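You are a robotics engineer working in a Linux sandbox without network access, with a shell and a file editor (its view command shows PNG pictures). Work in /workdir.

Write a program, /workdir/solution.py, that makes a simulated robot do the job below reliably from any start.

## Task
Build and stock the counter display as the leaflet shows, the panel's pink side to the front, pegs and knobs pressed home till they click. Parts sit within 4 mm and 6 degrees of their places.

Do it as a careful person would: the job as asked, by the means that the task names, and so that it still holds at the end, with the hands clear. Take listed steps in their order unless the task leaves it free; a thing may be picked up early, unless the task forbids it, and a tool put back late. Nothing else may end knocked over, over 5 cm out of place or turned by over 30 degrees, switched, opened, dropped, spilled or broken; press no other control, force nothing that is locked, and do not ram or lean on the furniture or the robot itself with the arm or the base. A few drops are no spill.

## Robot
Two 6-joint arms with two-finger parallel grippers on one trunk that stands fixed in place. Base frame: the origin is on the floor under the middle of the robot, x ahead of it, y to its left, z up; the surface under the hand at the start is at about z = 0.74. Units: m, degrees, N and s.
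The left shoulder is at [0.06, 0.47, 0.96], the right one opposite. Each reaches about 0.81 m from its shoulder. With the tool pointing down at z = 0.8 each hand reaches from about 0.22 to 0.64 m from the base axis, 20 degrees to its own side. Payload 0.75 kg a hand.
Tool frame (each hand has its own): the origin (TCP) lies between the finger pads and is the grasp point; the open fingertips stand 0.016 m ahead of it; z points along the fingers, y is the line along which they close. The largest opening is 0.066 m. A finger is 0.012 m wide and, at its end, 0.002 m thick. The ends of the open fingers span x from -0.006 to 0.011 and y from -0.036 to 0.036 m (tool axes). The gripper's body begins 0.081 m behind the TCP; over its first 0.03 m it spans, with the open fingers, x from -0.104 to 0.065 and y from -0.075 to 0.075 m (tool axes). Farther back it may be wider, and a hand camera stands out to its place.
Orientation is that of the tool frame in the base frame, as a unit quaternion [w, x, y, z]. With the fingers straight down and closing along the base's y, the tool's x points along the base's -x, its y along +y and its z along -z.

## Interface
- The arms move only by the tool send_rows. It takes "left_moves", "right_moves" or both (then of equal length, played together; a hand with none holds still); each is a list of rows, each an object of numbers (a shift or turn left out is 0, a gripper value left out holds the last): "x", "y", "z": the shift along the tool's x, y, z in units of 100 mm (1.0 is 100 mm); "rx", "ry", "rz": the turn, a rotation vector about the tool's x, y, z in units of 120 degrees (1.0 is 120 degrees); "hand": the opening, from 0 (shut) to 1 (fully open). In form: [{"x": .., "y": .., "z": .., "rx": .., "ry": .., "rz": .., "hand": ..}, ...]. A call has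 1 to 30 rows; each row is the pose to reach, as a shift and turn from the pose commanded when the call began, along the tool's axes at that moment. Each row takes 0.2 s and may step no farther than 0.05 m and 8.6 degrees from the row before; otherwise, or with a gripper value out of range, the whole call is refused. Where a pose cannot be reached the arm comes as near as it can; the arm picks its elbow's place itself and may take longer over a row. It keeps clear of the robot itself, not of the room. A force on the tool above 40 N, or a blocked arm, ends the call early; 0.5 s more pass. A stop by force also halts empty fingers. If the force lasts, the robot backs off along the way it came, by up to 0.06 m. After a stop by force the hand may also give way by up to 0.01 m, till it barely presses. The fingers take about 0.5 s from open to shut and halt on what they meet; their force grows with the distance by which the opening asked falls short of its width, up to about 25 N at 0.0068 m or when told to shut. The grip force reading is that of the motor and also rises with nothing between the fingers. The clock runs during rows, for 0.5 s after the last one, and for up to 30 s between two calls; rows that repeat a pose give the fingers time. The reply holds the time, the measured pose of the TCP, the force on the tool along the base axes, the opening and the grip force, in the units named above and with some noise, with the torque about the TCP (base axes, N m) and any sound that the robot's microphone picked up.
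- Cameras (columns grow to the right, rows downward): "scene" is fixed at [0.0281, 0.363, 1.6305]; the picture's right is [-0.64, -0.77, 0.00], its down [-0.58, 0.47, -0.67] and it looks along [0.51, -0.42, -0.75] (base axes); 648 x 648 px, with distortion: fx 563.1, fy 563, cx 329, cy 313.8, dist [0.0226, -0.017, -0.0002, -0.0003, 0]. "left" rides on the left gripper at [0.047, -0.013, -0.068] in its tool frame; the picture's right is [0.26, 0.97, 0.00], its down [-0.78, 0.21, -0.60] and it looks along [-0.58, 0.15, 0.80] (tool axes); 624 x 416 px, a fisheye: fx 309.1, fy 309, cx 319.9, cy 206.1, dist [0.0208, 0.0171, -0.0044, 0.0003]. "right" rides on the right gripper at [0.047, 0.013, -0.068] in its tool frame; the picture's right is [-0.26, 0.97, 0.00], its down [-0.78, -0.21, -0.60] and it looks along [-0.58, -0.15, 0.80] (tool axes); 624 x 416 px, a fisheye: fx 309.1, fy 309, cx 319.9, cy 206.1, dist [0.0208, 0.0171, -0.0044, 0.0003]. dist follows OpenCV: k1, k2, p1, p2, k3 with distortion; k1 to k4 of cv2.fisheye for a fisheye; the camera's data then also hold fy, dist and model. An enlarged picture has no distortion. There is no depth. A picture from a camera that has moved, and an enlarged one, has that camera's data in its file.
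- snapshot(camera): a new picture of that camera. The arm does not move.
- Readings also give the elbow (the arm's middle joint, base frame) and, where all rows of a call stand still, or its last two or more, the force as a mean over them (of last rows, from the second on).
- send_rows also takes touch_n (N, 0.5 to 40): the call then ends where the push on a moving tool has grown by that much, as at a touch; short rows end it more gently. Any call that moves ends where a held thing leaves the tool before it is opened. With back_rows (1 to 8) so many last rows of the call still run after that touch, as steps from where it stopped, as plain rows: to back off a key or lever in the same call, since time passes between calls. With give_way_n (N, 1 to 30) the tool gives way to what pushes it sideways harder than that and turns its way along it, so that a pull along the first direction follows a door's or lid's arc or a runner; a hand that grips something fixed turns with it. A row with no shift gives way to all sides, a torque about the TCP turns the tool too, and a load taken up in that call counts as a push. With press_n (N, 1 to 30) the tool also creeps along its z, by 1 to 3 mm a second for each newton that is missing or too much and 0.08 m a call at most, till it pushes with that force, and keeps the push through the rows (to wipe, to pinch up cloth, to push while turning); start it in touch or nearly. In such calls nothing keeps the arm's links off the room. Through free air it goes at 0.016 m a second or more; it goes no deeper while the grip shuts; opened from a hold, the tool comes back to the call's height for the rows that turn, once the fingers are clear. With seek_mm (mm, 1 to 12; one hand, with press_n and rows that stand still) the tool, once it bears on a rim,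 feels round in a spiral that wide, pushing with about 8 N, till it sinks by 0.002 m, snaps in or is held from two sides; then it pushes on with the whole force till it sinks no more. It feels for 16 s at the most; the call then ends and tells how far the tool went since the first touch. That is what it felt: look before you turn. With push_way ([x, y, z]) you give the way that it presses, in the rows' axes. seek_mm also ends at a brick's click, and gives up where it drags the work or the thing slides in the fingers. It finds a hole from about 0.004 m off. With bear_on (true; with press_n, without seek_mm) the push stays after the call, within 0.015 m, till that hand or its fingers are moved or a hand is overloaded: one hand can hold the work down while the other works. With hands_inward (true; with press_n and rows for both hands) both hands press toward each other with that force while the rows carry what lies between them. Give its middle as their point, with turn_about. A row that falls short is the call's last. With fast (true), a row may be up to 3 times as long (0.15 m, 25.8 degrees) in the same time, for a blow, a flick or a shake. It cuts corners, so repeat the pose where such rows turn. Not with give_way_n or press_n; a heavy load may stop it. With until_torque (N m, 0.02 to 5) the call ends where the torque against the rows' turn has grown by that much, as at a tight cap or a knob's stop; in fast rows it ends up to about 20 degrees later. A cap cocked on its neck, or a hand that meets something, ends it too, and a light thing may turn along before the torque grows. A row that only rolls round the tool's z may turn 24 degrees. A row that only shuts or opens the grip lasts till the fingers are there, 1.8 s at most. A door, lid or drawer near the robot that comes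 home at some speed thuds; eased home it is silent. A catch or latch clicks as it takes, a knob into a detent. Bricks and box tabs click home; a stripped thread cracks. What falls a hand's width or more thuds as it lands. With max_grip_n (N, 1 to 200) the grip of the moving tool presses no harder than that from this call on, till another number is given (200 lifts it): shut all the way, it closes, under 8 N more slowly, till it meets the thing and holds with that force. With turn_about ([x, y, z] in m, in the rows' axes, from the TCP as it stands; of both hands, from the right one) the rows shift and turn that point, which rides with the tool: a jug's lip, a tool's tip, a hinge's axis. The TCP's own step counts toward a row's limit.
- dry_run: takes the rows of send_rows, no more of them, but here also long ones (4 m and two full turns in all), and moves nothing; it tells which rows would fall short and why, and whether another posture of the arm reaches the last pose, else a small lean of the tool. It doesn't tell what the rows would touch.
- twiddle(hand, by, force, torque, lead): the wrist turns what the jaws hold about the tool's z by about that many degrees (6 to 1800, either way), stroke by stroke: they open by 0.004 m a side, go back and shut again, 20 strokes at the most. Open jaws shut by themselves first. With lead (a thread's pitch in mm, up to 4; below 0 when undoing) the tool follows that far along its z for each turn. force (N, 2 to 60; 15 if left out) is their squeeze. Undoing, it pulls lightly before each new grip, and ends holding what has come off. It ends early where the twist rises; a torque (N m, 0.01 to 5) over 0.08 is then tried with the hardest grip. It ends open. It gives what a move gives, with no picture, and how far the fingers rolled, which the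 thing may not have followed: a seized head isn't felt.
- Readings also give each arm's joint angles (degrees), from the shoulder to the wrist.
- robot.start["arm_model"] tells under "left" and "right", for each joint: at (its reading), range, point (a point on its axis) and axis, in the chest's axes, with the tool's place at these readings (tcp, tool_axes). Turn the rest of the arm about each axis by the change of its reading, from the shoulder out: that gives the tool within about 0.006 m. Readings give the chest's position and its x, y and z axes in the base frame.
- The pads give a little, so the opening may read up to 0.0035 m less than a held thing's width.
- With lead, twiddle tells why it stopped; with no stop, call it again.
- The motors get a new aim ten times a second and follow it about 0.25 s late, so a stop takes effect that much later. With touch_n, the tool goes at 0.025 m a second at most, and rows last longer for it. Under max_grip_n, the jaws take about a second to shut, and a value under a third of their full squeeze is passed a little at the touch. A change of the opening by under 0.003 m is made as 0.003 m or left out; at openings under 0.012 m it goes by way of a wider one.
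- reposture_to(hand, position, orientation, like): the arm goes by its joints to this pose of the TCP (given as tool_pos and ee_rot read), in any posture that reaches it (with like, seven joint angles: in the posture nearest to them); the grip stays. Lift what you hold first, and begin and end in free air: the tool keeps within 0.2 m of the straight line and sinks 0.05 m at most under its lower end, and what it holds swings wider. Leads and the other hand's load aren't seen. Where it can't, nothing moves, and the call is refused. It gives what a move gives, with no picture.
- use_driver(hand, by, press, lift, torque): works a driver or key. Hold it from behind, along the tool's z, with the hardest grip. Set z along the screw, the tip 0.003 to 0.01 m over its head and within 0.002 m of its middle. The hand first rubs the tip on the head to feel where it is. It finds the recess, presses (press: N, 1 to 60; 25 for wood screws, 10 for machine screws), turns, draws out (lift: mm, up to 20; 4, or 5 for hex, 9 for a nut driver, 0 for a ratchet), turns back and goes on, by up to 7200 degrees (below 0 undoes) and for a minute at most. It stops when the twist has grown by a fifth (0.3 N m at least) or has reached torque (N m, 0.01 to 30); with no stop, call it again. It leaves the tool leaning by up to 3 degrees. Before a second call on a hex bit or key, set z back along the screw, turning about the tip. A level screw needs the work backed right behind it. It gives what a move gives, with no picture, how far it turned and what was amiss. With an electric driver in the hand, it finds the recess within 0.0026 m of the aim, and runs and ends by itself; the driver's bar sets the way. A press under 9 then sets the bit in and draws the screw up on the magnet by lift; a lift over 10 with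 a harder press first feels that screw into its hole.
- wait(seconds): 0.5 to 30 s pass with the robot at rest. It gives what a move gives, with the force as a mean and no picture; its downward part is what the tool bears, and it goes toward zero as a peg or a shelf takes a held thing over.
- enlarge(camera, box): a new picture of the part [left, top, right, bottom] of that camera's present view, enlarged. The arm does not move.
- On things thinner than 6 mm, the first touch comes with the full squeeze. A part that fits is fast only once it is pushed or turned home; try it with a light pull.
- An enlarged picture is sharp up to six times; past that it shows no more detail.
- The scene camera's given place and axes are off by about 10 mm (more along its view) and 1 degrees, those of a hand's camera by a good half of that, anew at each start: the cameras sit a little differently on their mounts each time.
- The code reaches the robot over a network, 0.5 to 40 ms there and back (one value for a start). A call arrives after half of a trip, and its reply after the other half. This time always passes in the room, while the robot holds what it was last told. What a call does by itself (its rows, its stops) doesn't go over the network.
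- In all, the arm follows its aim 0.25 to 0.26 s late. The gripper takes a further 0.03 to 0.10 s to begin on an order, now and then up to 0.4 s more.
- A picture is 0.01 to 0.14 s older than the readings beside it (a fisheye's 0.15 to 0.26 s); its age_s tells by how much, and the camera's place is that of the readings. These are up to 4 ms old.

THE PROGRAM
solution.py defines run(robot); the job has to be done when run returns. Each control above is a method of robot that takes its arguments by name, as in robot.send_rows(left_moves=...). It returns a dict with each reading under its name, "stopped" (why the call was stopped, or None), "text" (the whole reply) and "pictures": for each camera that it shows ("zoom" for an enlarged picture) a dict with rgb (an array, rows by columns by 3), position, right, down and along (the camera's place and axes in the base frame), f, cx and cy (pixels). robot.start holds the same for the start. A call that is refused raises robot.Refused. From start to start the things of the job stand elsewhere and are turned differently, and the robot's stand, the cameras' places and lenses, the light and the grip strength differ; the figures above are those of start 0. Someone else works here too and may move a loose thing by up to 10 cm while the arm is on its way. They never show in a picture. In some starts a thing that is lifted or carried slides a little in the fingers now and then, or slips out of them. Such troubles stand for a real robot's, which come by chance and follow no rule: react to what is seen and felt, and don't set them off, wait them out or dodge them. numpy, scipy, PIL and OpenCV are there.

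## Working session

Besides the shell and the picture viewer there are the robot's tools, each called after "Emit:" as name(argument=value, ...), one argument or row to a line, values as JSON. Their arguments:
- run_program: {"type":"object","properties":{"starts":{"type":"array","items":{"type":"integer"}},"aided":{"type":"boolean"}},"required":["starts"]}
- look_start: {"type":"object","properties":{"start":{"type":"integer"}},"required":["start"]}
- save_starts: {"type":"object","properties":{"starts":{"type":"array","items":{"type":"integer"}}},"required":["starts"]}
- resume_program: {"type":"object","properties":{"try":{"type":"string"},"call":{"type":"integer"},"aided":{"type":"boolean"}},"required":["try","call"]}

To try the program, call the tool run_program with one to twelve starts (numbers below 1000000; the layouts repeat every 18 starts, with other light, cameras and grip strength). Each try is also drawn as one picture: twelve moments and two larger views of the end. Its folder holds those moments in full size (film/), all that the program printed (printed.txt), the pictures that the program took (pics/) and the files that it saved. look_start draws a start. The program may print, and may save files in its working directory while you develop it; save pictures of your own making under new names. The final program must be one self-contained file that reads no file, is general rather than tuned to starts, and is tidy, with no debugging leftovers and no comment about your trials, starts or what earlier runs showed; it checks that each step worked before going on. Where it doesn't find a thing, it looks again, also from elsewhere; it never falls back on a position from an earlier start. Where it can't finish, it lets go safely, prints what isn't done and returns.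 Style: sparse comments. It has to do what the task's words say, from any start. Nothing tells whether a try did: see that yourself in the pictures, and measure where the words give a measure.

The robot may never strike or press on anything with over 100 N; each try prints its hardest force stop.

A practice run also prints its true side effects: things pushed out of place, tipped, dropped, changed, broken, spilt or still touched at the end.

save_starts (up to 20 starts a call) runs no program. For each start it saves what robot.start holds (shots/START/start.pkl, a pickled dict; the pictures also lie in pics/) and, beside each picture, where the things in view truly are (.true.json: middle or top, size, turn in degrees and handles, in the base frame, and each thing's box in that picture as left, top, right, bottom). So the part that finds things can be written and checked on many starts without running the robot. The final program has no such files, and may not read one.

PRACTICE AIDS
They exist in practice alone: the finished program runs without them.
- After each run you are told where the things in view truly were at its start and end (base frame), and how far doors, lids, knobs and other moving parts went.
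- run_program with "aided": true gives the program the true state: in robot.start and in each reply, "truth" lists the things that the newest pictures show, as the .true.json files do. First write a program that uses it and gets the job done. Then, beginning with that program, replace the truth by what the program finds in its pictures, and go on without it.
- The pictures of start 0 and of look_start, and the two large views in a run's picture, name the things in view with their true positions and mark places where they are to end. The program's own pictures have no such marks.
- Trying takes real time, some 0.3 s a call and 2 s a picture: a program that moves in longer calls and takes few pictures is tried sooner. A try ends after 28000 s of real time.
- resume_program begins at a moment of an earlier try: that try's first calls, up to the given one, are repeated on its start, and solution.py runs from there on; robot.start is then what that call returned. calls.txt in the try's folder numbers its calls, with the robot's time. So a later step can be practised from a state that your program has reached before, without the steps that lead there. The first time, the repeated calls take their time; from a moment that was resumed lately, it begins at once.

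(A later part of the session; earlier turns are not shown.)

```bash
cd /workdir; cat src/05_arm.py src/06_motion.py
```

```text
# ---------------------------------------------------------------- an arm

UPPER, FOREARM, HAND = np.array([0.05955, 0, 0.3]), 0.3, 0.2
LIMITS = np.array([[-170, -100, 12, -165, 10, -170], [170, 68, 170, 165, 122, 170]]) * DEG
SAG = np.array([0, 1.44, 0.7, 5, 3.2, 5]) * DEG
FRICTION = np.array([0.13, 0.47, 0.35, 0.15, 0.2, 0.18]) * DEG
LOAD_FRICTION = np.array([0, 0.66, 0.1, 0, 0, 0]) * DEG
STIFFNESS = np.array([200, 200, 400, 56, 88, 56])
WANDER = variances(0.5, 0.12)
OPENING = 0.066
FINGER = finger_beads()


def leeway(q):
    """How far joints are from their limits, and from folding the gripper against the forearm."""
    folded = np.maximum(103 * DEG - q[..., 4], 100 * DEG - abs(q[..., 5]))
    return np.minimum(np.minimum(q - LIMITS[0], LIMITS[1] - q).min(-1), folded)


class Arm:
    """Kinematics and their errors. Joint angles are the motors' own unless they are called true."""

    def __init__(self, belief, side, start):
        self.belief, self.side, self.sign = belief, side, 1 if side == "left" else -1
        self.mirror = np.array([self.sign, 1, 1, self.sign, 1, self.sign])
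        self.shoulder = np.add(start["arm_model"][side]["point"][1], start["chest position"])
        self.slot = belief.enrol(self, 15)
        self.errors = np.zeros(15)  # each joint's offset, its give under weight, and the shoulder's shift
        belief.reset(self.slot, np.diag(np.r_[np.array([0.9, 0.4, 0.4, 3, 1.5, 3, 0, 0.3, 0.5, 4, 4, 4]) * DEG,
                                              [5 * MM] * 3] ** 2))
        self.palm = palm_beads(self.sign)
        self.load, self.held_width, self.opening, self.way_out = None, 0.0, OPENING, None
        self.read(start)
        self.command = self.flange(self.joints)
        self.drift, self.stick = np.zeros(6), np.zeros(6)  # what is learnt of the joints' sag and friction
        self.calls = np.inf  # since the commanded pose was last known for sure
        self.tool, self.camera = Body(belief, side + " tool"), Body(belief, side)
        self.tool.put(self.pose, WANDER, self)
        self.mount = inv(self.command) @ camera_pose(start["pictures"][side])
        self.camera.put(self.tool.pose @ self.mount, variances(np.array([3.2, 3.2, 6.5]), 0.35), self.tool)

    def read(self, reply):
        w, x, y, z = reply[self.side + "_ee_rot"]
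        reading = pose(reply[self.side + "_tool_pos"], Rotation.from_quat([x, y, z, w]).as_matrix())
        angles = np.delete(reply[self.side + "_joint angles"], 2) * DEG * self.mirror
        reading[:3, :3] = between(reading, self.flange(angles), [0.4])[0, :3, :3]
        self.joints = self.refine(angles, reading)
        self.width = reply[self.side + "_grip_width"]
        self.force = np.array(reply.get(self.side + "_mean force", reply[self.side + "_wrist_force"]))

    def refine(self, joints, reading):
        """The joints near the given ones that lead to a pose that was read."""
        for _ in range(2):
            now = self.flange(joints)
            miss = np.r_[(reading - now)[:3, 3], rotvec(reading[:3, :3] @ now[:3, :3].T)]
            slope = self.jacobian(joints)
            joints = joints + np.linalg.solve(slope.T @ slope + 1e-5 * np.eye(6), slope.T @ miss)
        return joints

    def chain(self, q):
        """The points and directions of the six axes, and the tool's pose."""
        r1 = spin(2, -q[..., 0])
        r2 = r1 @ spin(1, q[..., 1])
        r3 = r2 @ spin(1, q[..., 2])
        r5 = r3 @ spin(2, -q[..., 3]) @ spin(1, q[..., 4])
        elbow = self.shoulder + r2 @ UPPER
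        wrist = elbow + FOREARM * r3[..., 2]
        shoulder = np.broadcast_to(self.shoulder, elbow.shape)
        points = np.stack([shoulder, shoulder, elbow, wrist, wrist, wrist], -2)
        axes = np.stack([-r1[..., 2], r1[..., 1], r1[..., 1], -r3[..., 2], r5[..., 1], -r5[..., 2]], -2)
        return points, axes, pose(wrist + HAND * r5[..., 2], r5 @ spin(2, -q[..., 5]))

    def flange(self, q):
        return self.chain(q)[2]

    def jacobian(self, q, point=None):
        points, axes, tool = self.chain(q)
        return np.vstack([np.cross(axes, (tool[:3, 3] if point is None else point) - points).T, axes.T])

    def weight(self, q):
        """The torque of the arm's own weight about each joint, in a measure of its own."""
        points, axes, tool = self.chain(q)
        masses = (points[..., 2, :], 1.0, 2), (points[..., 3, :], 0.7, 5), (apply(tool, (-0.012, 0, -0.12)), 1.0, 6)
        return sum(mass * (np.arange(6) < n) * (axes * np.cross(at[..., None, :] - points, -Z)).sum(-1)
                   for at, mass, n in masses)

    def true(self, q):
        return q + self.errors[:6] + self.errors[6:12] * self.weight(q)

    @property
    def pose(self):
        return shifted(self.flange(self.true(self.joints)), self.errors[12:])

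    def slope(self):
        rows = np.zeros((6, len(self.belief.cov)))
        turns = self.jacobian(self.true(self.joints), -self.errors[12:])
        rows[:, self.slot] = np.hstack([turns, turns * self.weight(self.joints), np.eye(6, 3)])
        return rows

    def correct(self, step):
        self.errors = self.errors + step

    def wander(self, since):
        """Lets the part of the tool's error that no joint explains change with the way gone."""
        keep = np.exp(-abs(self.joints - since).sum() / 1.2)
        self.belief.rewrite(self.tool.slot, keep * np.eye(len(self.belief.cov))[self.tool.slot])
        self.tool.local = nudge(keep * offset(np.eye(4), self.tool.local))
        self.tool.loosen((1 - keep ** 2) * WANDER)

    def tool_at(self, q):
        return shifted(self.flange(self.true(q)), self.errors[12:]) @ self.tool.local

    def solve(self, goal):
        """The joints that bring the tool to its true poses, and the slack (reachable if positive)."""
        goal = goal @ inv(self.tool.local)
        way = goal[..., :3, 3] - HAND * goal[..., :3, 2] - self.shoulder - self.errors[12:]
        upper, crank, span = norm(UPPER), np.arctan2(UPPER[0], UPPER[2]), norm(way)
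        bend = np.arccos(np.clip((span ** 2 - upper ** 2 - FOREARM ** 2) / (2 * upper * FOREARM), -1, 1))
        q1, q3 = -bearing(way), bend + crank
        q2 = np.arctan2(norm(way[..., :2]), way[..., 2]) - crank \
            - np.arctan2(FOREARM * np.sin(bend), upper + FOREARM * np.cos(bend))
        r = spin(1, -q2 - q3) @ spin(2, q1) @ goal[..., :3, :3]
        true = np.stack([q1, q2, q3, -bearing(r[..., :2, 2]), np.arccos(np.clip(r[..., 2, 2], -1, 1)),
                         -np.arctan2(r[..., 2, 1], -r[..., 2, 0])], -1)
        q = 2 * true - self.true(true)
        return q, np.minimum(leeway(q), (upper + FOREARM - 0.002 - span) / 0.06)

    def play(self, q):
        return FRICTION + self.stick + LOAD_FRICTION * abs(self.weight(q))

    def rest(self, q):
        """The command under which the joints stay at q without leaning on their friction."""
        return q - SAG * self.weight(q) + self.drift

    def give(self, q, force):
        """What the command has to add for the tool to push with a force, and a torque if one follows it."""
        return self.jacobian(q)[:len(force)].T @ force / STIFFNESS

    def hand_beads(self, width):
        finger = FINGER + [0, width / 2, 0, 0]
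        return np.vstack([finger, finger * [1, -1, 1, 1], self.palm])

    def beads(self, q, width=None, load=None):
        """Centres and radii of spheres that fill the arm and, if given, spheres that ride on the tool."""
        points, _, tool = self.chain(self.true(q))
        hand = self.hand_beads(self.width if width is None else width)
        hand = hand if load is None else np.vstack([hand, load])
        shoulder, elbow, wrist = (points[..., k:k + 1, :] for k in (1, 2, 3))
        links = [shoulder + np.linspace(0, 1, 5)[:, None] * (elbow - shoulder),
                 elbow + np.linspace(0.12, 0.9, 8)[:, None] * (wrist - elbow)]
        centres = np.concatenate(links + [apply(tool @ self.tool.local, hand[:, :3])], -2)
        return centres + self.errors[12:], np.r_[0.07, 0.06, 0.06, 0.065, 0.05, [0.038] * 8, hand[:, 3]]

    def load_beads(self):
        if self.load:
            return np.column_stack([apply(self.load.local, self.load.beads[:, :3]), self.load.beads[:, 3]])

# ---------------------------------------------------------------- moving

EFFORT = np.array([0.55, 0.5, 0.4, 0.2, 0.22, 0.14])  # metres of way that a radian of each joint counts for
HARDLY = np.array([0.02, 0.03, 0.04, 0.2, 0.08, 0.2]) * DEG
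MARGIN = 0.022
PLATFORM_X, PLATFORM_Z = 0.185, 0.84


def eased(length):
    """Shares of a way that is `length` full steps long, slow at both ends."""
    steps = np.r_[0.5, np.ones(max(0, int(np.ceil(length - 1.45)))), 0.6, 0.27, 0.1]
    return np.cumsum(steps) / steps.sum()


def strides(poses, step, turn_step):
    """The length of each move between poses, in steps of the given sizes."""
    turns = norm(rotvec(np.swapaxes(poses[:-1, :3, :3], 1, 2) @ poses[1:, :3, :3]))
    return np.maximum(norm(np.diff(poses[:, :3, 3], axis=0)) / step, turns / turn_step)


class Mover:
    """Drives the arms and keeps them off what is known of the room."""

    def __init__(self, robot):
        self.robot = robot
        self.belief = Belief()
        self.left, self.right = self.arms = [Arm(self.belief, side, robot.start) for side in ("left", "right")]
        self.things, self.fixtures = [], []
        self.heard = ""

    def other(self, arm):
        return self.right if arm is self.left else self.left

    # ------------------------------------------------------------ clearance

    def obstacles(self, skip=()):
        return [(body.shape, body.pose) for body in self.things + self.fixtures if body.known and body not in skip]

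    def gaps(self, centres, radii, skip=(), arm=None, most=0.05, floor=TABLE):
        """For each set of spheres, its smallest gap to the room and to the given arm."""
        points = centres.reshape(-1, 3)
        sizes = np.broadcast_to(radii, centres.shape[:-1]).ravel()
        x, y, z = points.T
        gap = np.minimum(np.minimum(z - floor, np.maximum(x - PLATFORM_X, z - PLATFORM_Z)) - sizes, most)

        def within(low, high):
            near = np.flatnonzero((z < high[2] + sizes + most) & (z > low[2] - sizes - most))
            reach = (sizes[near] + most)[:, None]
            return near[((points[near] > low - reach) & (points[near] < high + reach)).all(1)]

        for shape, place in self.obstacles(skip):
            corners = apply(place, np.vstack([solid.corners for solid in shape.solids]))
            near = within(corners.min(0), corners.max(0))
            if len(near):
                gap[near] = np.minimum(gap[near], shape.distance(apply(inv(place), points[near])) - sizes[near])
        if arm:
            theirs, their_radii = arm.beads(arm.joints)
            for part in np.array_split(np.arange(len(theirs)), [5, 13]):
                reach = their_radii[part, None]
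                near = within((theirs[part] - reach).min(0), (theirs[part] + reach).max(0))
                if len(near):
                    apart = (cdist(points[near], theirs[part]) - their_radii[part]).min(1)
                    gap[near] = np.minimum(gap[near], apart - sizes[near] - 0.008)
        return gap.reshape(centres.shape[:-1]).min(-1)

    def clearance(self, arm, q, width=None, load=None, skip=(), alone=False):
        centres, radii = arm.beads(q, width, load)
        return self.gaps(centres, radii, [*skip, arm.load], None if alone else self.other(arm))

    def route(self, arm, goal, skip=()):
        """Corner points of a free way in joint space, if one is found."""
        ends = np.array([arm.joints, goal])
        load = arm.load_beads()
        room = self.clearance(arm, ends, None, load, skip)
        tools = arm.tool_at(ends)

        def reach(a, b):
            """How far the straight way from a to b is free."""
            q = np.linspace(a, b, int(norm((b - a) * EFFORT) / 0.012) + 2)
            gone = cdist(arm.tool_at(q)[:, :3, 3], tools[:, :3, 3])
            needed = np.minimum((room - 0.002 + 0.25 * gone).min(1), MARGIN)
            free = (leeway(q) > min(0, leeway(ends).min() - 0.01)) & (self.clearance(arm, q, None, load, skip) >= needed)
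            return b if free.all() else q[max(0, int(0.8 * (free.argmin() - 1)))]

        def grow(tree, towards):
            nearest = tree[norm((np.array([way[-1] for way in tree]) - towards) * EFFORT).argmin()]
            tree.append(nearest + [reach(nearest[-1], towards)])
            return tree[-1]

        def length(way):
            return norm(np.diff(way, axis=0) * EFFORT).sum() + 0.05 * len(way)

        if reach(ends[0], goal) is goal:
            return [goal]
        trees, found = [[[ends[0]]], [[ends[1]]]], []
        for k in range(500):
            up, back, inward = RNG.uniform(0, (0.25, 0.1, 0.1)) * RNG.uniform(0.2, 1)
            tool = tools[k % 2]
            aside = shifted(tool, up * Z - back * tool[:3, 2] + inward * unit((arm.shoulder - tool[:3, 3]) * [1, 1, 0]))
            drawn = ends[0] + RNG.uniform(0, 1, 6) * (ends[1] - ends[0]) + RNG.normal(size=6) * 0.3 - (0, 0.3, 0.1, 0, 0, 0)
            first = grow(trees[k % 2], arm.solve(aside)[0] if k < 8 or k % 6 < 2 else drawn)
            second = grow(trees[1 - k % 2], first[-1])
            if second[-1] is first[-1]:
                found.append((first + second[-2::-1])[::1 - 2 * (k % 2)])
            if found and k > 16:
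                break
        else:
            return None
        way = min(found, key=length)
        for _ in range(12 * len(way)):
            i, j = np.sort(RNG.choice(len(way) - 1, 2, replace=False)) if len(way) > 2 else (0, 0)
            a, b = (way[k] + share * (way[k + 1] - way[k]) for k, share in ((i, RNG.choice((0, 0, 0.5))), (j, RNG.choice((1, 1, 0.5)))))
            shorter = [corner for corner, _ in itertools.groupby(map(tuple, np.round(way[:i + 1] + [a, b] + way[j + 1:], 9)))]
            if length(shorter) < length(way) - 1e-6 and reach(a, b) is b:
                way = list(np.array(shorter))
        return way[1:]

    # ------------------------------------------------------------ commands

    def take(self, reply):
        for arm in self.arms:
            before = arm.joints
            arm.read(reply)
            arm.wander(before)
        self.heard += reply["text"]

    def send(self, arm, commands, hand=None, **options):
        """Plays joint commands as rows. Returns whether they all ran."""
        poses = [arm.command]
        for goal in arm.flange(np.array(commands)):
            n = int(strides(np.array([poses[-1], goal]), 0.049, 8.4 * DEG)[0]) + 1
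            poses += list(between(poses[-1], goal, np.arange(1, n + 1) / n))
        while len(poses) > 1:
            twists = np.array([offset(poses[0], goal) for goal in poses[1:31]])
            twists = twists[:np.argmax(np.r_[norm(twists[:, 3:]) > 160 * DEG, True])]
            rows = [dict(zip(("x", "y", "z", "rx", "ry", "rz"), map(float, np.r_[t[:3] * 10, t[3:] / (120 * DEG)])))
                    for t in twists]
            if hand is not None:
                rows[0]["hand"] = float(np.clip(hand / OPENING, 0, 1))
            reply = self.robot.send_rows(**{arm.side + "_moves": rows}, **options)
            self.take(reply)
            poses = poses[len(rows):]
            arm.command, arm.calls = poses[0], arm.calls + 1
            if reply["stopped"] or any(words in reply["text"] for words in ("stopped in row", "out of reach")):
                arm.command, arm.calls = arm.flange(arm.rest(arm.joints)), np.inf
                return False
        return True

    def follow(self, arm, path, force=None, hand=None, rest=False):
        """Leads the joints along a path, ahead of their sag and friction."""
        path = np.array(path)
        start, way = arm.joints, np.zeros(6)
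        commands = []
        forces = np.broadcast_to(np.zeros(3) if force is None else force, (len(path), np.shape(force)[-1] if np.ndim(force) else 3))
        for before, q, push in zip([start, *path], path, forces):
            way = np.where(abs(q - before) > 2e-5, np.sign(q - before), way)
            commands.append(arm.rest(q) + way * arm.play(q) + arm.give(q, push))
        done = self.send(arm, commands + commands[-1:] + [arm.rest(path[-1])] * rest, hand)
        if done and force is None:
            moved = abs(path[-1] - path[max(-len(path), -5)]) > 0.8 * DEG
            arm.drift = arm.drift + 0.4 * moved * np.clip(path[-1] - arm.joints, -0.6 * DEG, 0.6 * DEG)
        return done

    def resume(self, arm):
        """Makes the commanded pose known again."""
        goal = arm.flange(arm.rest(arm.joints) - arm.drift)
        x, y, z, w = Rotation.from_matrix(goal[:3, :3]).as_quat()
        try:
            self.take(self.robot.reposture_to(hand=arm.side, position=goal[:3, 3].tolist(), orientation=[w, x, y, z],
                                              like=np.insert(arm.joints * arm.mirror / DEG, 2, 0).tolist()))
        except self.robot.Refused:
            return
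        arm.command, arm.drift, arm.calls = goal, np.zeros(6), 0

    def travel(self, arm, goal, skip=(), pace=1.0, hand=None, way_made=True):
        """Goes round the obstacles to a pose or to joint angles."""
        if arm.calls > 15:
            self.resume(arm)
        if np.ndim(goal) == 2:
            goal, slack = arm.solve(goal)
            if slack < -0.03:
                raise Trouble(f"out of the {arm.side} arm's reach")
        way, path = self.route(arm, goal, skip), [arm.joints]
        if not way and not self.other(arm).load and way_made:
            self.park(self.other(arm), False)
            way = self.route(arm, goal, skip)
        if not way:
            raise Trouble(f"no free way for the {arm.side} arm")
        for corner in way:
            poses = arm.flange(np.linspace(path[-1], corner, 20))
            length = max(19 * strides(poses, 0.043, 7.5 * DEG).max(), abs(corner - path[-1]).max() / (9 * DEG))
            path += list(path[-1] + eased(length / pace)[:, None] * (corner - path[-1]))
        if not self.follow(arm, path[1:], hand=None if arm.load else hand, rest=True):
            raise Trouble(f"the {arm.side} arm was stopped on its way")

    def line(self, arm, goal, step=0.012, force=None):
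        """Moves the tool straight to a true pose, with a force behind it if one is given."""
        start = arm.tool.pose
        length = strides(np.array([start, goal]), step, min(step / 0.18, 7 * DEG))[0]
        path, slack = arm.solve(between(start, goal, eased(length)))
        if slack[-1] < -0.12:
            raise Trouble(f"out of the {arm.side} arm's reach")
        return self.follow(arm, path, force)

    def ease(self, arm, goal, step=0.003, force=np.zeros(3), learn=0.15):
        """A short, exact move. Joints that hardly have to turn keep their command; the others' misses are noted."""
        start, q = arm.joints, arm.solve(goal)[0]
        way = np.sign(q - start) * (abs(q - start) > HARDLY)
        first, last = (np.where(way.astype(bool) | force.any(), arm.rest(k) + way * arm.play(k) + arm.give(k, force),
                                arm.refine(start, arm.command)) for k in (start, q))
        shares = eased(norm((goal - arm.tool.pose)[:3, 3]) / step)
        done = self.send(arm, first + shares[1:, None] * (last - first))
        miss = learn * abs(way) * np.clip(q - arm.joints, -0.5 * DEG, 0.5 * DEG)
        arm.drift, arm.stick = arm.drift + miss, np.clip(arm.stick + way * miss, -0.7 * FRICTION, FRICTION)
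        return done

    def settle(self, arm, goal, point=(0, 0, 0), tolerance=0.6 * MM, lean=0.7 * DEG, tries=8, loose=None):
        """Corrects the tool till a point of it is where `goal` has it; along `loose` it matters less."""
        stretch = np.eye(3) - (0 if loose is None else 0.7 * np.outer(loose, loose))
        for _ in range(tries):
            q, now = arm.joints, arm.tool.pose
            miss, tilt = stretch @ (apply(goal, point) - apply(now, point)), rotvec(goal[:3, :3] @ now[:3, :3].T)
            if norm(miss) < tolerance and norm(tilt) < lean:
                return True
            slope = arm.jacobian(arm.true(q), apply(now, point) - arm.errors[12:])
            weight = 0.6 * tolerance / lean
            rows = np.vstack([stretch @ slope[:3], weight * slope[3:]])
            wish = np.r_[miss, weight * tilt * (norm(tilt) > 0.6 * lean)]
            step = np.linalg.solve(rows.T @ rows + np.diag([1e-5, 1e-3, 1e-5, 2e-3, 2e-3, 1e-4]), rows.T @ wish)
            step *= abs(step) * norm(rows.T) > 0.25 * tolerance
            held = arm.refine(q, arm.command) - arm.rest(q)
            edge = np.sign(step) * arm.play(q)
            held = np.where((edge - held) * step > 0, held + 0.85 * (edge - held), held)
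            if not self.send(arm, [arm.rest(q) + held + step] * 2):
                break
        return False

    def grip(self, arm, width, force=None):
        options = {} if force is None else {"max_grip_n": force}
        self.send(arm, [arm.refine(arm.joints, arm.command)], width, **options)

    def relax(self, arm):
        """Takes the push off the tool."""
        self.send(arm, [arm.rest(arm.joints)] * 2)

    def park(self, arm, way_made=True):
        self.travel(arm, aim((0.27, 0.45 * arm.sign, 1.07), 0, 5 * DEG), way_made=way_made)
```

```bash
cd /workdir; cat src/07_looking.py src/08_finding.py
```

```text
# ---------------------------------------------------------------- looking

FLOOR = variances(0.12, 0.08)
CELL = 0.004
MAP_X, MAP_Y = np.arange(0.16, 0.86, CELL), np.arange(-0.62, 0.56, CELL)


class Shot:
    """A view, with its camera and the arms as they stood."""

    def __init__(self, view, camera, arms):
        self.view, self.camera = view, camera
        self.stance = [(arm.joints, arm.width) for arm in arms]


def shadowed(points, eyes, centres, radii):
    """Whether any of the spheres lies between each point and its eye."""
    eyes = np.broadcast_to(eyes, points.shape)
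    way, length = unit(points - eyes), norm(points - eyes)[:, None]
    reach = way @ centres.T - (way * eyes).sum(1)[:, None]
    along = np.clip(reach, 0, length)
    return (cdist(eyes, centres, "sqeuclidean") - 2 * along * reach + along ** 2 < radii ** 2).any(1)


class Watcher(Mover):
    """Takes pictures and lets the belief learn from them."""

    def __init__(self, robot):
        super().__init__(robot)
        pictures = robot.start["pictures"]
        self.scene = Body(self.belief, "scene")
        self.scene.put(camera_pose(pictures["scene"]), variances(np.array([8, 8, 16]), 0.8))
        self.lenses = {name: View(picture) for name, picture in pictures.items()}
        self.gains = {name: 1.0 for name in pictures}

    def owner(self, camera):
        return next((arm for arm in self.arms if arm.camera is camera), None)

    def picture(self, camera, target=None, radius=None):
        """A new picture, enlarged round a point of the room if one is given."""
        lens, zoom = self.lenses[camera.name], None
        if target is not None:
            seen = apply(inv(camera.pose), target)
            half = max(lens.width / 12, lens.focal[0] * radius / norm(seen))
            if half < 0.42 * lens.height:
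                middle = np.clip(lens.project(seen), half, [lens.width - half, lens.height - half])
                zoom = [int(v) for v in (*(middle - half), *(middle + half))]
        reply = self.robot.enlarge(camera=camera.name, box=zoom) if zoom else self.robot.snapshot(camera=camera.name)
        picture = next(iter(reply["pictures"].values()))
        arm = self.owner(camera)
        if arm:
            arm.joints = arm.refine(arm.joints, camera_pose(picture) @ inv(arm.mount))
        return picture

    def shoot(self, camera, target=None, radius=None):
        return Shot(View(self.picture(camera, target, radius), self.gains[camera.name]), camera, self.arms)

    def balance(self, camera, pictures):
        """Sets a camera's colour gains so that the table has its usual colour."""
        colours = []
        for picture in pictures:
            view = View(picture)
            pixels = view.project(apply(inv(camera_pose(picture)), grid(MAP_X[20:130:2], MAP_Y[40:250:2], [TABLE])))
            column, row = pixels[view.shows(pixels)].astype(int).T
            seen = view.rgb[row, column]
            colours.append(seen[(seen[:, 1] > 1.04 * seen[:, 0]) & (seen[:, 1] > 0.27) & (seen[:, 1] < 0.93)])
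        colours = np.concatenate(colours)
        if len(colours) > 50:
            tint = TABLE_COLOUR / np.median(colours / colours[:, 1:2], 0)
            self.gains[camera.name] = tint * 0.55 / np.median(colours[:, 1])

    def recall(self, stance):
        for arm, (joints, width) in zip(self.arms, stance):
            before, arm.joints, arm.width = arm.joints, joints, width
            arm.wander(before)

    def blinds(self, camera):
        """The robot's spheres that can stand before a camera."""
        spheres = []
        for arm in self.arms:
            centres, radii = arm.beads(arm.joints)
            part = slice(13, 13 + 2 * len(FINGER)) if arm.camera is camera else slice(None)
            spheres.append(np.column_stack([centres, radii + 0.0008])[part])
        return np.vstack(spheres)

    def covered(self, points, eyes, spheres, skip=()):
        hidden = shadowed(points, eyes, spheres[:, :3], spheres[:, 3]) | (points[:, 2] < TABLE - 0.002)
        for shape, place in self.obstacles(skip):
            back = inv(place)
            for solid in shape.solids:
                hidden |= solid.blocks(apply(back, points), apply(back, eyes))
        return hidden

    def study(self, shot, body, least=0.5):
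        """Fits a body to a shot; learns from it if the picture bears out enough of the body's edges.
        Returns that share and the number of those edge points, or None if the body is out of sight."""
        camera = shot.camera.pose
        rows, spheres = body.slope_from(shot.camera), self.blinds(shot.camera)
        distance = max(0.05, body.shape.distance(apply(inv(body.pose), camera[None, :3, 3]))[0])
        view = shot.view.reduced(body.shape.roughness * shot.view.focal[0] / distance)
        blur = 0.5 * distance / view.focal[0] / MM
        floor = FLOOR + variances(blur, blur * MM / body.shape.radius() / DEG)
        found = match(view, body.shape, inv(camera) @ body.pose, rows @ self.belief.cov @ rows.T + floor,
                      lambda points: self.covered(apply(camera, points), camera[:3, 3], spheres, [body]))
        if found is None:
            return None
        if found[2] >= least:
            self.belief.learn(rows, found[0], found[1], floor)
        return found[2], found[3]

    def look(self, camera, bodies, target=None, radius=None):
        shot = self.shoot(camera, target, radius)
        return [self.study(shot, body) for body in bodies if body.known]

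    def calibrate(self, arm, shot):
        """Finds where a hand's camera sits, from its view of the fingers."""
        arm.tool.shape = fingers_shape(arm.width)
        rows = arm.tool.slope_from(arm.camera)
        found = match(shot.view, arm.tool.shape, inv(arm.camera.local), rows @ self.belief.cov @ rows.T + FLOOR,
                      lambda points: np.zeros(len(points), bool))
        if found and found[2] > 0.75:
            self.belief.learn(rows, found[0], found[1], FLOOR / 4)
            return True
        return False

    def vantage(self, arm, points, rate, near=0.13, far=0.28, skip=(), ahead=()):
        """Joints from which an arm's camera sees the points; rate scores the directions towards it.
        They keep clear of the other arm, also at the joints that lie ahead of that."""
        points = np.reshape(points, (-1, 3))
        count = 6000
        ways, reach = unit(RNG.normal(size=(count, 3)) + 0.4 * Z), RNG.uniform(near, far, count)
        eyes = points.mean(0) + ways * reach[:, None]
        gaze = frame(arm.camera.local[:3, 3], (-0.36, 0.12 * arm.sign, 0.92), Y)
        q, slack = arm.solve(frame(eyes, -ways, RNG.normal(size=(count, 3))) @ inv(gaze))
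        score = rate(ways) - 2.0 * reach - 0.5 * norm((q - arm.joints) * EFFORT)
        order = np.argsort(-score)
        order = order[(slack[order] > 0.08) & np.isfinite(score[order])]
        other = self.other(arm)
        now, spheres, best = other.joints, np.column_stack(other.beads(other.joints)), (-np.inf, None)
        for some in np.array_split(order, np.arange(250, len(order), 250)) if len(order) else ():
            if score[some[0]] + 1 < best[0]:
                break
            ends = (points + 0.004 * ways[some, None]).reshape(-1, 3)
            unseen = self.covered(ends, np.repeat(eyes[some], len(points), 0), spheres, skip).reshape(-1, len(points))
            room = np.inf
            for other.joints in (*ahead, now):
                room = np.minimum(room, self.clearance(arm, q[some], None, arm.load_beads()))
            rated = np.where(room > MARGIN, score[some] - 3 * unseen.mean(1) + 20 * room, -np.inf)
            best = max(best, (rated.max(), q[some[rated.argmax()]]), key=lambda choice: choice[0])
        if best[1] is None:
            raise Trouble(f"the {arm.side} hand finds no place to look from")
        return best[1]

    # ------------------------------------------------------------ searching

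    def chart(self, shots, colour, *heights):
        """How well the shots agree that each place of the table has a colour at all the given heights."""
        total, count = np.zeros((2, len(heights), len(MAP_X), len(MAP_Y)), np.float32)
        for k, height in enumerate(heights):
            for shot in shots:
                view = shot.view
                pixels = view.project(apply(inv(shot.place), grid(MAP_X, MAP_Y, [height]))).reshape(len(MAP_X), -1, 2)
                weight = view.shows(pixels) * view.sample(shot.clear, pixels)
                total[k] += weight * np.log(0.1 + 0.9 * view.sample(view.like(colour), pixels))
                count[k] += weight
        agreed = (np.exp(total / np.maximum(count, 1e-6)) - 0.1) / 0.9
        return (np.clip(agreed, 0, 1) * np.clip(count - 0.5, 0, 1)).prod(0) ** (1 / len(heights))

    def frame_shots(self, shots):
        """Notes for each shot where its camera was, and where the robot did not hide the room."""
        now = Shot(None, None, self.arms).stance
        for shot in shots:
            self.recall(shot.stance)
            shot.place, shot.clear = shot.camera.pose, np.ones(shot.view.rgb.shape[:2], np.float32)
            spheres = self.blinds(shot.camera)
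            centres = apply(inv(shot.place), spheres[:, :3])
            rims = centres[:, None] + (1.15 * spheres[:, 3] + 0.002)[:, None, None] * \
                np.array([ring_of(unit(centre), 10) for centre in centres])
            for rim in shot.view.project(rims[(rims[..., 2] > 0.002).all(1)]):
                cv2.fillConvexPoly(shot.clear, np.clip(rim, -9999, 9999).astype(np.int32), 0)
        self.recall(now)


def spots(chart, length, width=None, rim=8.0, most=1, row=(0,)):
    """The best places (score, x, y, yaw) on a chart for a rectangle, for several of them side by side
    in a row, or for a disc if it has no width."""
    half = int((length / 2 + max(row) + 2 * rim) * MM / CELL)
    points = grid(*[np.arange(-half, half + 1)] * 2) * CELL / MM
    yaws = np.arange(0, 180, min(15.0, 450 / (length / 2 + max(row)))) * DEG if width else np.zeros(1)
    scores = []
    for yaw in yaws:
        turned = points @ spin(2, yaw)[:2, :2]
        outside = np.min([(abs(turned - [0, side]) - [length / 2, width / 2]).max(1) for side in row], 0) \
            if width else norm(points) - length / 2
        inner, outer = np.clip(0.5 - outside / 4, 0, 1), (outside > rim / 2) & (outside < 1.5 * rim)
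        kernel = (inner / inner.sum() - outer / outer.sum()).reshape(2 * half + 1, -1).astype(np.float32)
        scores.append(cv2.filter2D(chart, -1, kernel, borderType=cv2.BORDER_CONSTANT))
    best, turned = np.max(scores, 0), yaws[np.argmax(scores, 0)]
    found = []
    for _ in range(most):
        i, j = np.unravel_index(best.argmax(), best.shape)
        found.append((best[i, j], MAP_X[i], MAP_Y[j], turned[i, j]))
        cv2.circle(best, (int(j), int(i)), int(max(20, 0.6 * (width or length)) * MM / CELL), -1, -1)
    return found

# ---------------------------------------------------------------- finding the parts

SURVEY = np.array([[10, 23, 61, -2, 102, -70], [52, 20, 54, -26, 103, -56], [35, 26, 55, 25, 103, 20],
                   [37, 35, 34, 24, 100, 64], [42, 25, 55, 4, 76, 121]]) * DEG
CARD_ORDER = ("red", "yellow", "blue", "purple")  # left to right, as on the leaflet
TUB_ORDER = ("black", "orange", "green")


def standing(x, y, z, yaw):
    return pose((x, y, z), spin(2, yaw))


def facing(x, y, yaw):
    """Of yaw and its opposite, the one that turns a thing's front to the robot."""
    return yaw + np.pi * (heading(yaw + np.pi / 2) @ (x, y, 0) < 0)


def level(shift, yaw, lean=0.1, height=0.2):
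    """The covariance of a thing that stands on a known surface."""
    return variances(np.array([shift, shift, height]), np.array([lean, lean, yaw]))


class Finder(Watcher):
    """Finds the parts on the table."""

    def __init__(self, robot):
        super().__init__(robot)

        def part(name, shape):
            self.things.append(Body(self.belief, name, shape))
            return self.things[-1]

        self.base, self.panel, self.header = (part(name, shape()) for name, shape in (
            ("base", base_shape), ("panel", panel_shape), ("header", header_shape)))
        self.posts = [part("post", post_shape()) for _ in range(2)]
        self.pegs = [part("peg", peg_shape()) for _ in range(4)]
        self.cards = [part(colour + " card", card_shape(colour)) for colour in CARD_ORDER]
        self.knobs = [part("knob", knob_shape()) for _ in range(2)]
        self.tubs = [part(colour + " tub", tub_shape(colour)) for colour in TUB_ORDER]
        self.rest_noted = False

    def review(self, body, shots, least=0.5):
        """Fits a body to earlier shots. Returns how many edge points bear it out, and what share they are."""
        now, good, total = Shot(None, None, self.arms).stance, 0.0, 1e-6
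        for shot in shots:
            self.recall(shot.stance)
            found = self.study(shot, body, least)
            if found:
                good, total = good + found[1] * (found[0] >= least), total + found[1] / max(found[0], 0.05)
        self.recall(now)
        return good, good / total

    def identify(self, bodies, guesses, cov, shots, least=0.5):
        """Keeps the guess at the bodies' poses that the shots bear out best, if any is good enough."""
        before = self.belief.save()
        best = (0.0, before)
        for guess in guesses:
            for body, place in zip(bodies, guess):
                body.put(place, cov)
            ahead = sorted(shots, key=lambda shot: -apply(inv(shot.place), guess[0][:3, 3])[2] /
                           norm(shot.place[:3, 3] - guess[0][:3, 3]) ** 1.5)
            good, share = np.mean([self.review(body, ahead, least) for body in bodies], 0)
            if good * share > best[0] and share > 0.7 * least:
                best = (good * share, self.belief.save())
            self.belief.restore(before)
        self.belief.restore(best[1])
        return best[0] > 0

    def vacant(self, height, margin=0.004):
        """The places of a chart that nothing known takes up."""
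        points = grid(MAP_X, MAP_Y, [height])[:, None]
        return (self.gaps(points, 0.0) > margin).reshape(len(MAP_X), -1)

    def fix(self, name, shape, place, beside):
        """Notes a fixture, whose place is as well known as that of a part beside it."""
        body = next((body for body in self.fixtures if body.name == name), None)
        if not body:
            body = Body(self.belief, name, shape)
            self.fixtures.append(body)
        body.put(standing(*place[:2, 3], TABLE, bearing(place[:3, 0])), np.zeros((6, 6)), beside)
        body.attach(None)

    def find_base(self, shots):
        height = TABLE + BASE_HEIGHT * MM
        for _, x, y, yaw in spots(self.chart(shots, "white", height), 330, 150, 20, 3):
            if self.identify([self.base], [[standing(x, y, height, yaw + half)] for half in (0, np.pi)],
                             level(20, 5), shots, 0.65):
                return

    def find_sheets(self, shots):
        _, x, y, yaw = spots(self.chart(shots, "pink", 0.80, 0.865), 273, 30, 16)[0]
        guess, rack = standing(x, y, 0.876, facing(x, y, yaw)), rack_shape(146, 39, 18)
        self.fix("sheet rack", rack, guess @ pose(-0.015 * Y), None)
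        if self.identify([self.panel], [[guess]], level(10, 2, 3.0, 1.5), shots):
            foot = self.panel.pose @ pose(-PANEL_HEIGHT * MM * Z)
            self.fix("sheet rack", rack, foot @ pose(-0.026 * Y), self.panel)
            beside = standing(*apply(foot, -0.053 * Y)[:2], 0.794, bearing(foot[:3, 0]))
            if self.identify([self.header], [[beside]], level(5, 1, 2.0, 1.5), shots, 0.4):
                self.fix("sheet rack", rack, self.header.pose @ pose(0.026 * Y), self.header)

    def find_posts(self, shots):
        ends = np.array(spots(self.chart(shots, "wood", 0.84, 0.89, 0.94), 22, most=2))[:, 1:3]
        yaw = bearing(ends[1] - ends[0]) + np.pi / 2
        guesses = [[standing(x, y, 0.955, yaw + half) @ pose(-4 * MM * X) for x, y in ends] for half in (0, np.pi)]
        if self.identify(self.posts, guesses, level(4, 4, 0.7, 1.0), shots):
            self.fix("post rack", rack_shape(56, 21, 30), standing(*ends.mean(0), 0, yaw + np.pi / 2), self.posts[0])

    def find_cards(self, shots):
        found = np.array([spots(self.chart(shots, card.shape.colour, 0.775, 0.815), 48, 8)[0] for card in self.cards])
        middle, square = found[:, 1:3].mean(0), cv2.minAreaRect(found[:, 1:3].astype(np.float32))[2] * DEG
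        yaw = max((square, square + np.pi / 2), key=lambda yaw: np.cos(2 * (found[:, 3] - yaw)).sum())
        yaw = facing(*middle, yaw)
        if self.identify(self.cards, [[standing(x, y, 0.812, yaw) for _, x, y, _ in found]], level(2, 2, 1.5, 1.0), shots):
            self.fix("card rack", rack_shape(76, 46, 13), standing(*middle, 0, yaw), self.cards[0])

    def find_pegs(self, shots):
        chart = self.chart(shots, "steel", 0.761) * self.vacant(0.765, 0.01)
        row = np.array([-69, -23, 23, 69])
        _, x, y, yaw = spots(chart, 52, 10, row=row)[0]
        places = (x, y, 0.7605) + row[:, None] * MM * heading(yaw + np.pi / 2)
        guesses = [[frame(place, heading(yaw + half), Z) @ pose(0.023 * Z) for place in places] for half in (0, np.pi)]
        if self.identify(self.pegs, guesses, variances(np.array([2.5, 0.7, 3]), np.array([1.5, 3, 0])), shots):
            self.fix("peg rack", rack_shape(84, 13, 12), standing(x, y, 0, yaw + np.pi / 2), self.pegs[0])

    def find_rest(self, shots):
        """Notes the low rack that may be empty, and the leaflet."""
        self.rest_noted = True
        score, x, y, yaw = spots(self.chart(shots, "wood", 0.748) * self.vacant(0.747, 0.006), 88, 32)[0]
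        if score > 0.35:
            self.fix("knob rack", rack_shape(45, 16, 8), standing(x, y, 0, yaw), self.base)
        paper = cv2.blur(self.chart(shots, "white", 0.745) * self.vacant(0.765, 0.02), (3, 3)) > 0.45
        outlines = cv2.findContours(paper.astype(np.uint8), cv2.RETR_EXTERNAL, cv2.CHAIN_APPROX_SIMPLE)[0]
        if outlines:
            hull = cv2.approxPolyDP(cv2.convexHull(max(outlines, key=cv2.contourArea)), 2, True)[:, 0]
            hull = np.column_stack([MAP_X[hull[:, 1]], MAP_Y[hull[:, 0]]])
            a, b = max(zip(hull, np.roll(hull, 1, 0)),
                       key=lambda ends: np.ptp(ends, 0)[1] * (np.mean(ends, 0)[0] < hull[:, 0].max() - 0.02))
            half = norm(b - a) / 2 / MM + 10
            board = [(u, v, z) for u in (-half, half + 80) for v, z in ((0, 0), (80, 300), (200, 0))]
            middle = (a + b) / 2
            self.fix("leaflet", Shape("white").block(board, False),
                     standing(*middle, 0, facing(*middle, bearing(b - a))), self.base)

    def find_knob(self, knob, shots):
        chart = self.chart(shots, "pink", 0.755) * self.vacant(0.76)
        for score, x, y, _ in spots(chart, 26, most=3):
            if score > 0.2 and self.identify([knob], [[pose((x, y, 0.754))]], variances(3, 0), shots):
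                return

    def find_tub(self, tub, shots):
        chart = self.chart(shots, tub.shape.colour, 0.782) * self.vacant(0.77)
        for score, x, y, _ in spots(chart, 42, most=4):
            if score > 0.08 and self.identify([tub], [[pose((x, y, 0.782))]], level(3, 0, 0.3, 0.5), shots):
                return

    def find_all(self, shots):
        searches = [([self.base], self.find_base), ([self.panel, self.header], self.find_sheets),
                    (self.posts, self.find_posts), (self.cards, self.find_cards), (self.pegs, self.find_pegs)]
        for bodies, find in searches:
            if not all(body.known for body in bodies):
                self.frame_shots(shots)
                find(shots)
        if len(self.fixtures) == 4 and not self.rest_noted:
            self.find_rest(shots)
        for bodies, find in ((self.tubs, self.find_tub), (self.knobs, self.find_knob)):
            for body in bodies:
                if not body.known:
                    find(body, shots)

    def survey(self):
        """Looks over the whole table with both hands, and again from other places for what is missing."""
        shots = []
        for attempt in range(3):
            pictures = []
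            for arm in self.arms:
                self.park(self.other(arm))
                for joints in SURVEY:
                    joints = (joints + attempt * RNG.uniform(-1, 1, 6) * [0.12, 0, 0, 0.15, 0, 0.3]) * arm.mirror
                    raised = joints - np.arange(attempt, 12)[:, None] * (0, 0.05, 0, 0, 0, 0)
                    self.travel(arm, raised[np.argmax(self.clearance(arm, raised, OPENING) > MARGIN)], hand=OPENING)
                    pictures.append((arm, self.picture(arm.camera), Shot(None, arm.camera, self.arms)))
                self.balance(arm.camera, [picture for owner, picture, _ in pictures if owner is arm])
            self.park(self.right)
            for arm, picture, shot in pictures:
                shot.view, arm.width = View(picture, self.gains[arm.side]), shot.stance[arm is self.right][1]
                self.calibrate(arm, shot)
                shots.append(shot)
            self.find_all(shots)
            if all(body.known for body in self.things):
                return
        raise Trouble("not found: " + ", ".join(body.name for body in self.things if not body.known))

    def search(self, body):
        """Looks for a part round the place where it was last, then over the whole table."""
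        last, body.known, body.parent = np.r_[body.position[:2], TABLE + 0.02], False, None
        arm = self.left if (last[1] > -0.05 or self.right.load) and not self.left.load else self.right
        self.park(self.other(arm))
        shots = []
        for side in unit(heading(bearing(arm.shoulder - last) + np.array([0, 1.4, -1.4, 2.6])) + 1.5 * Z):
            self.travel(arm, self.vantage(arm, last, lambda ways: 6 * ways @ side, 0.2, 0.32), hand=OPENING)
            shots.append(self.shoot(arm.camera))
            if len(shots) > 2:
                self.frame_shots(shots)
                self.find_all(shots)
            if body.known:
                return
        self.survey()
```

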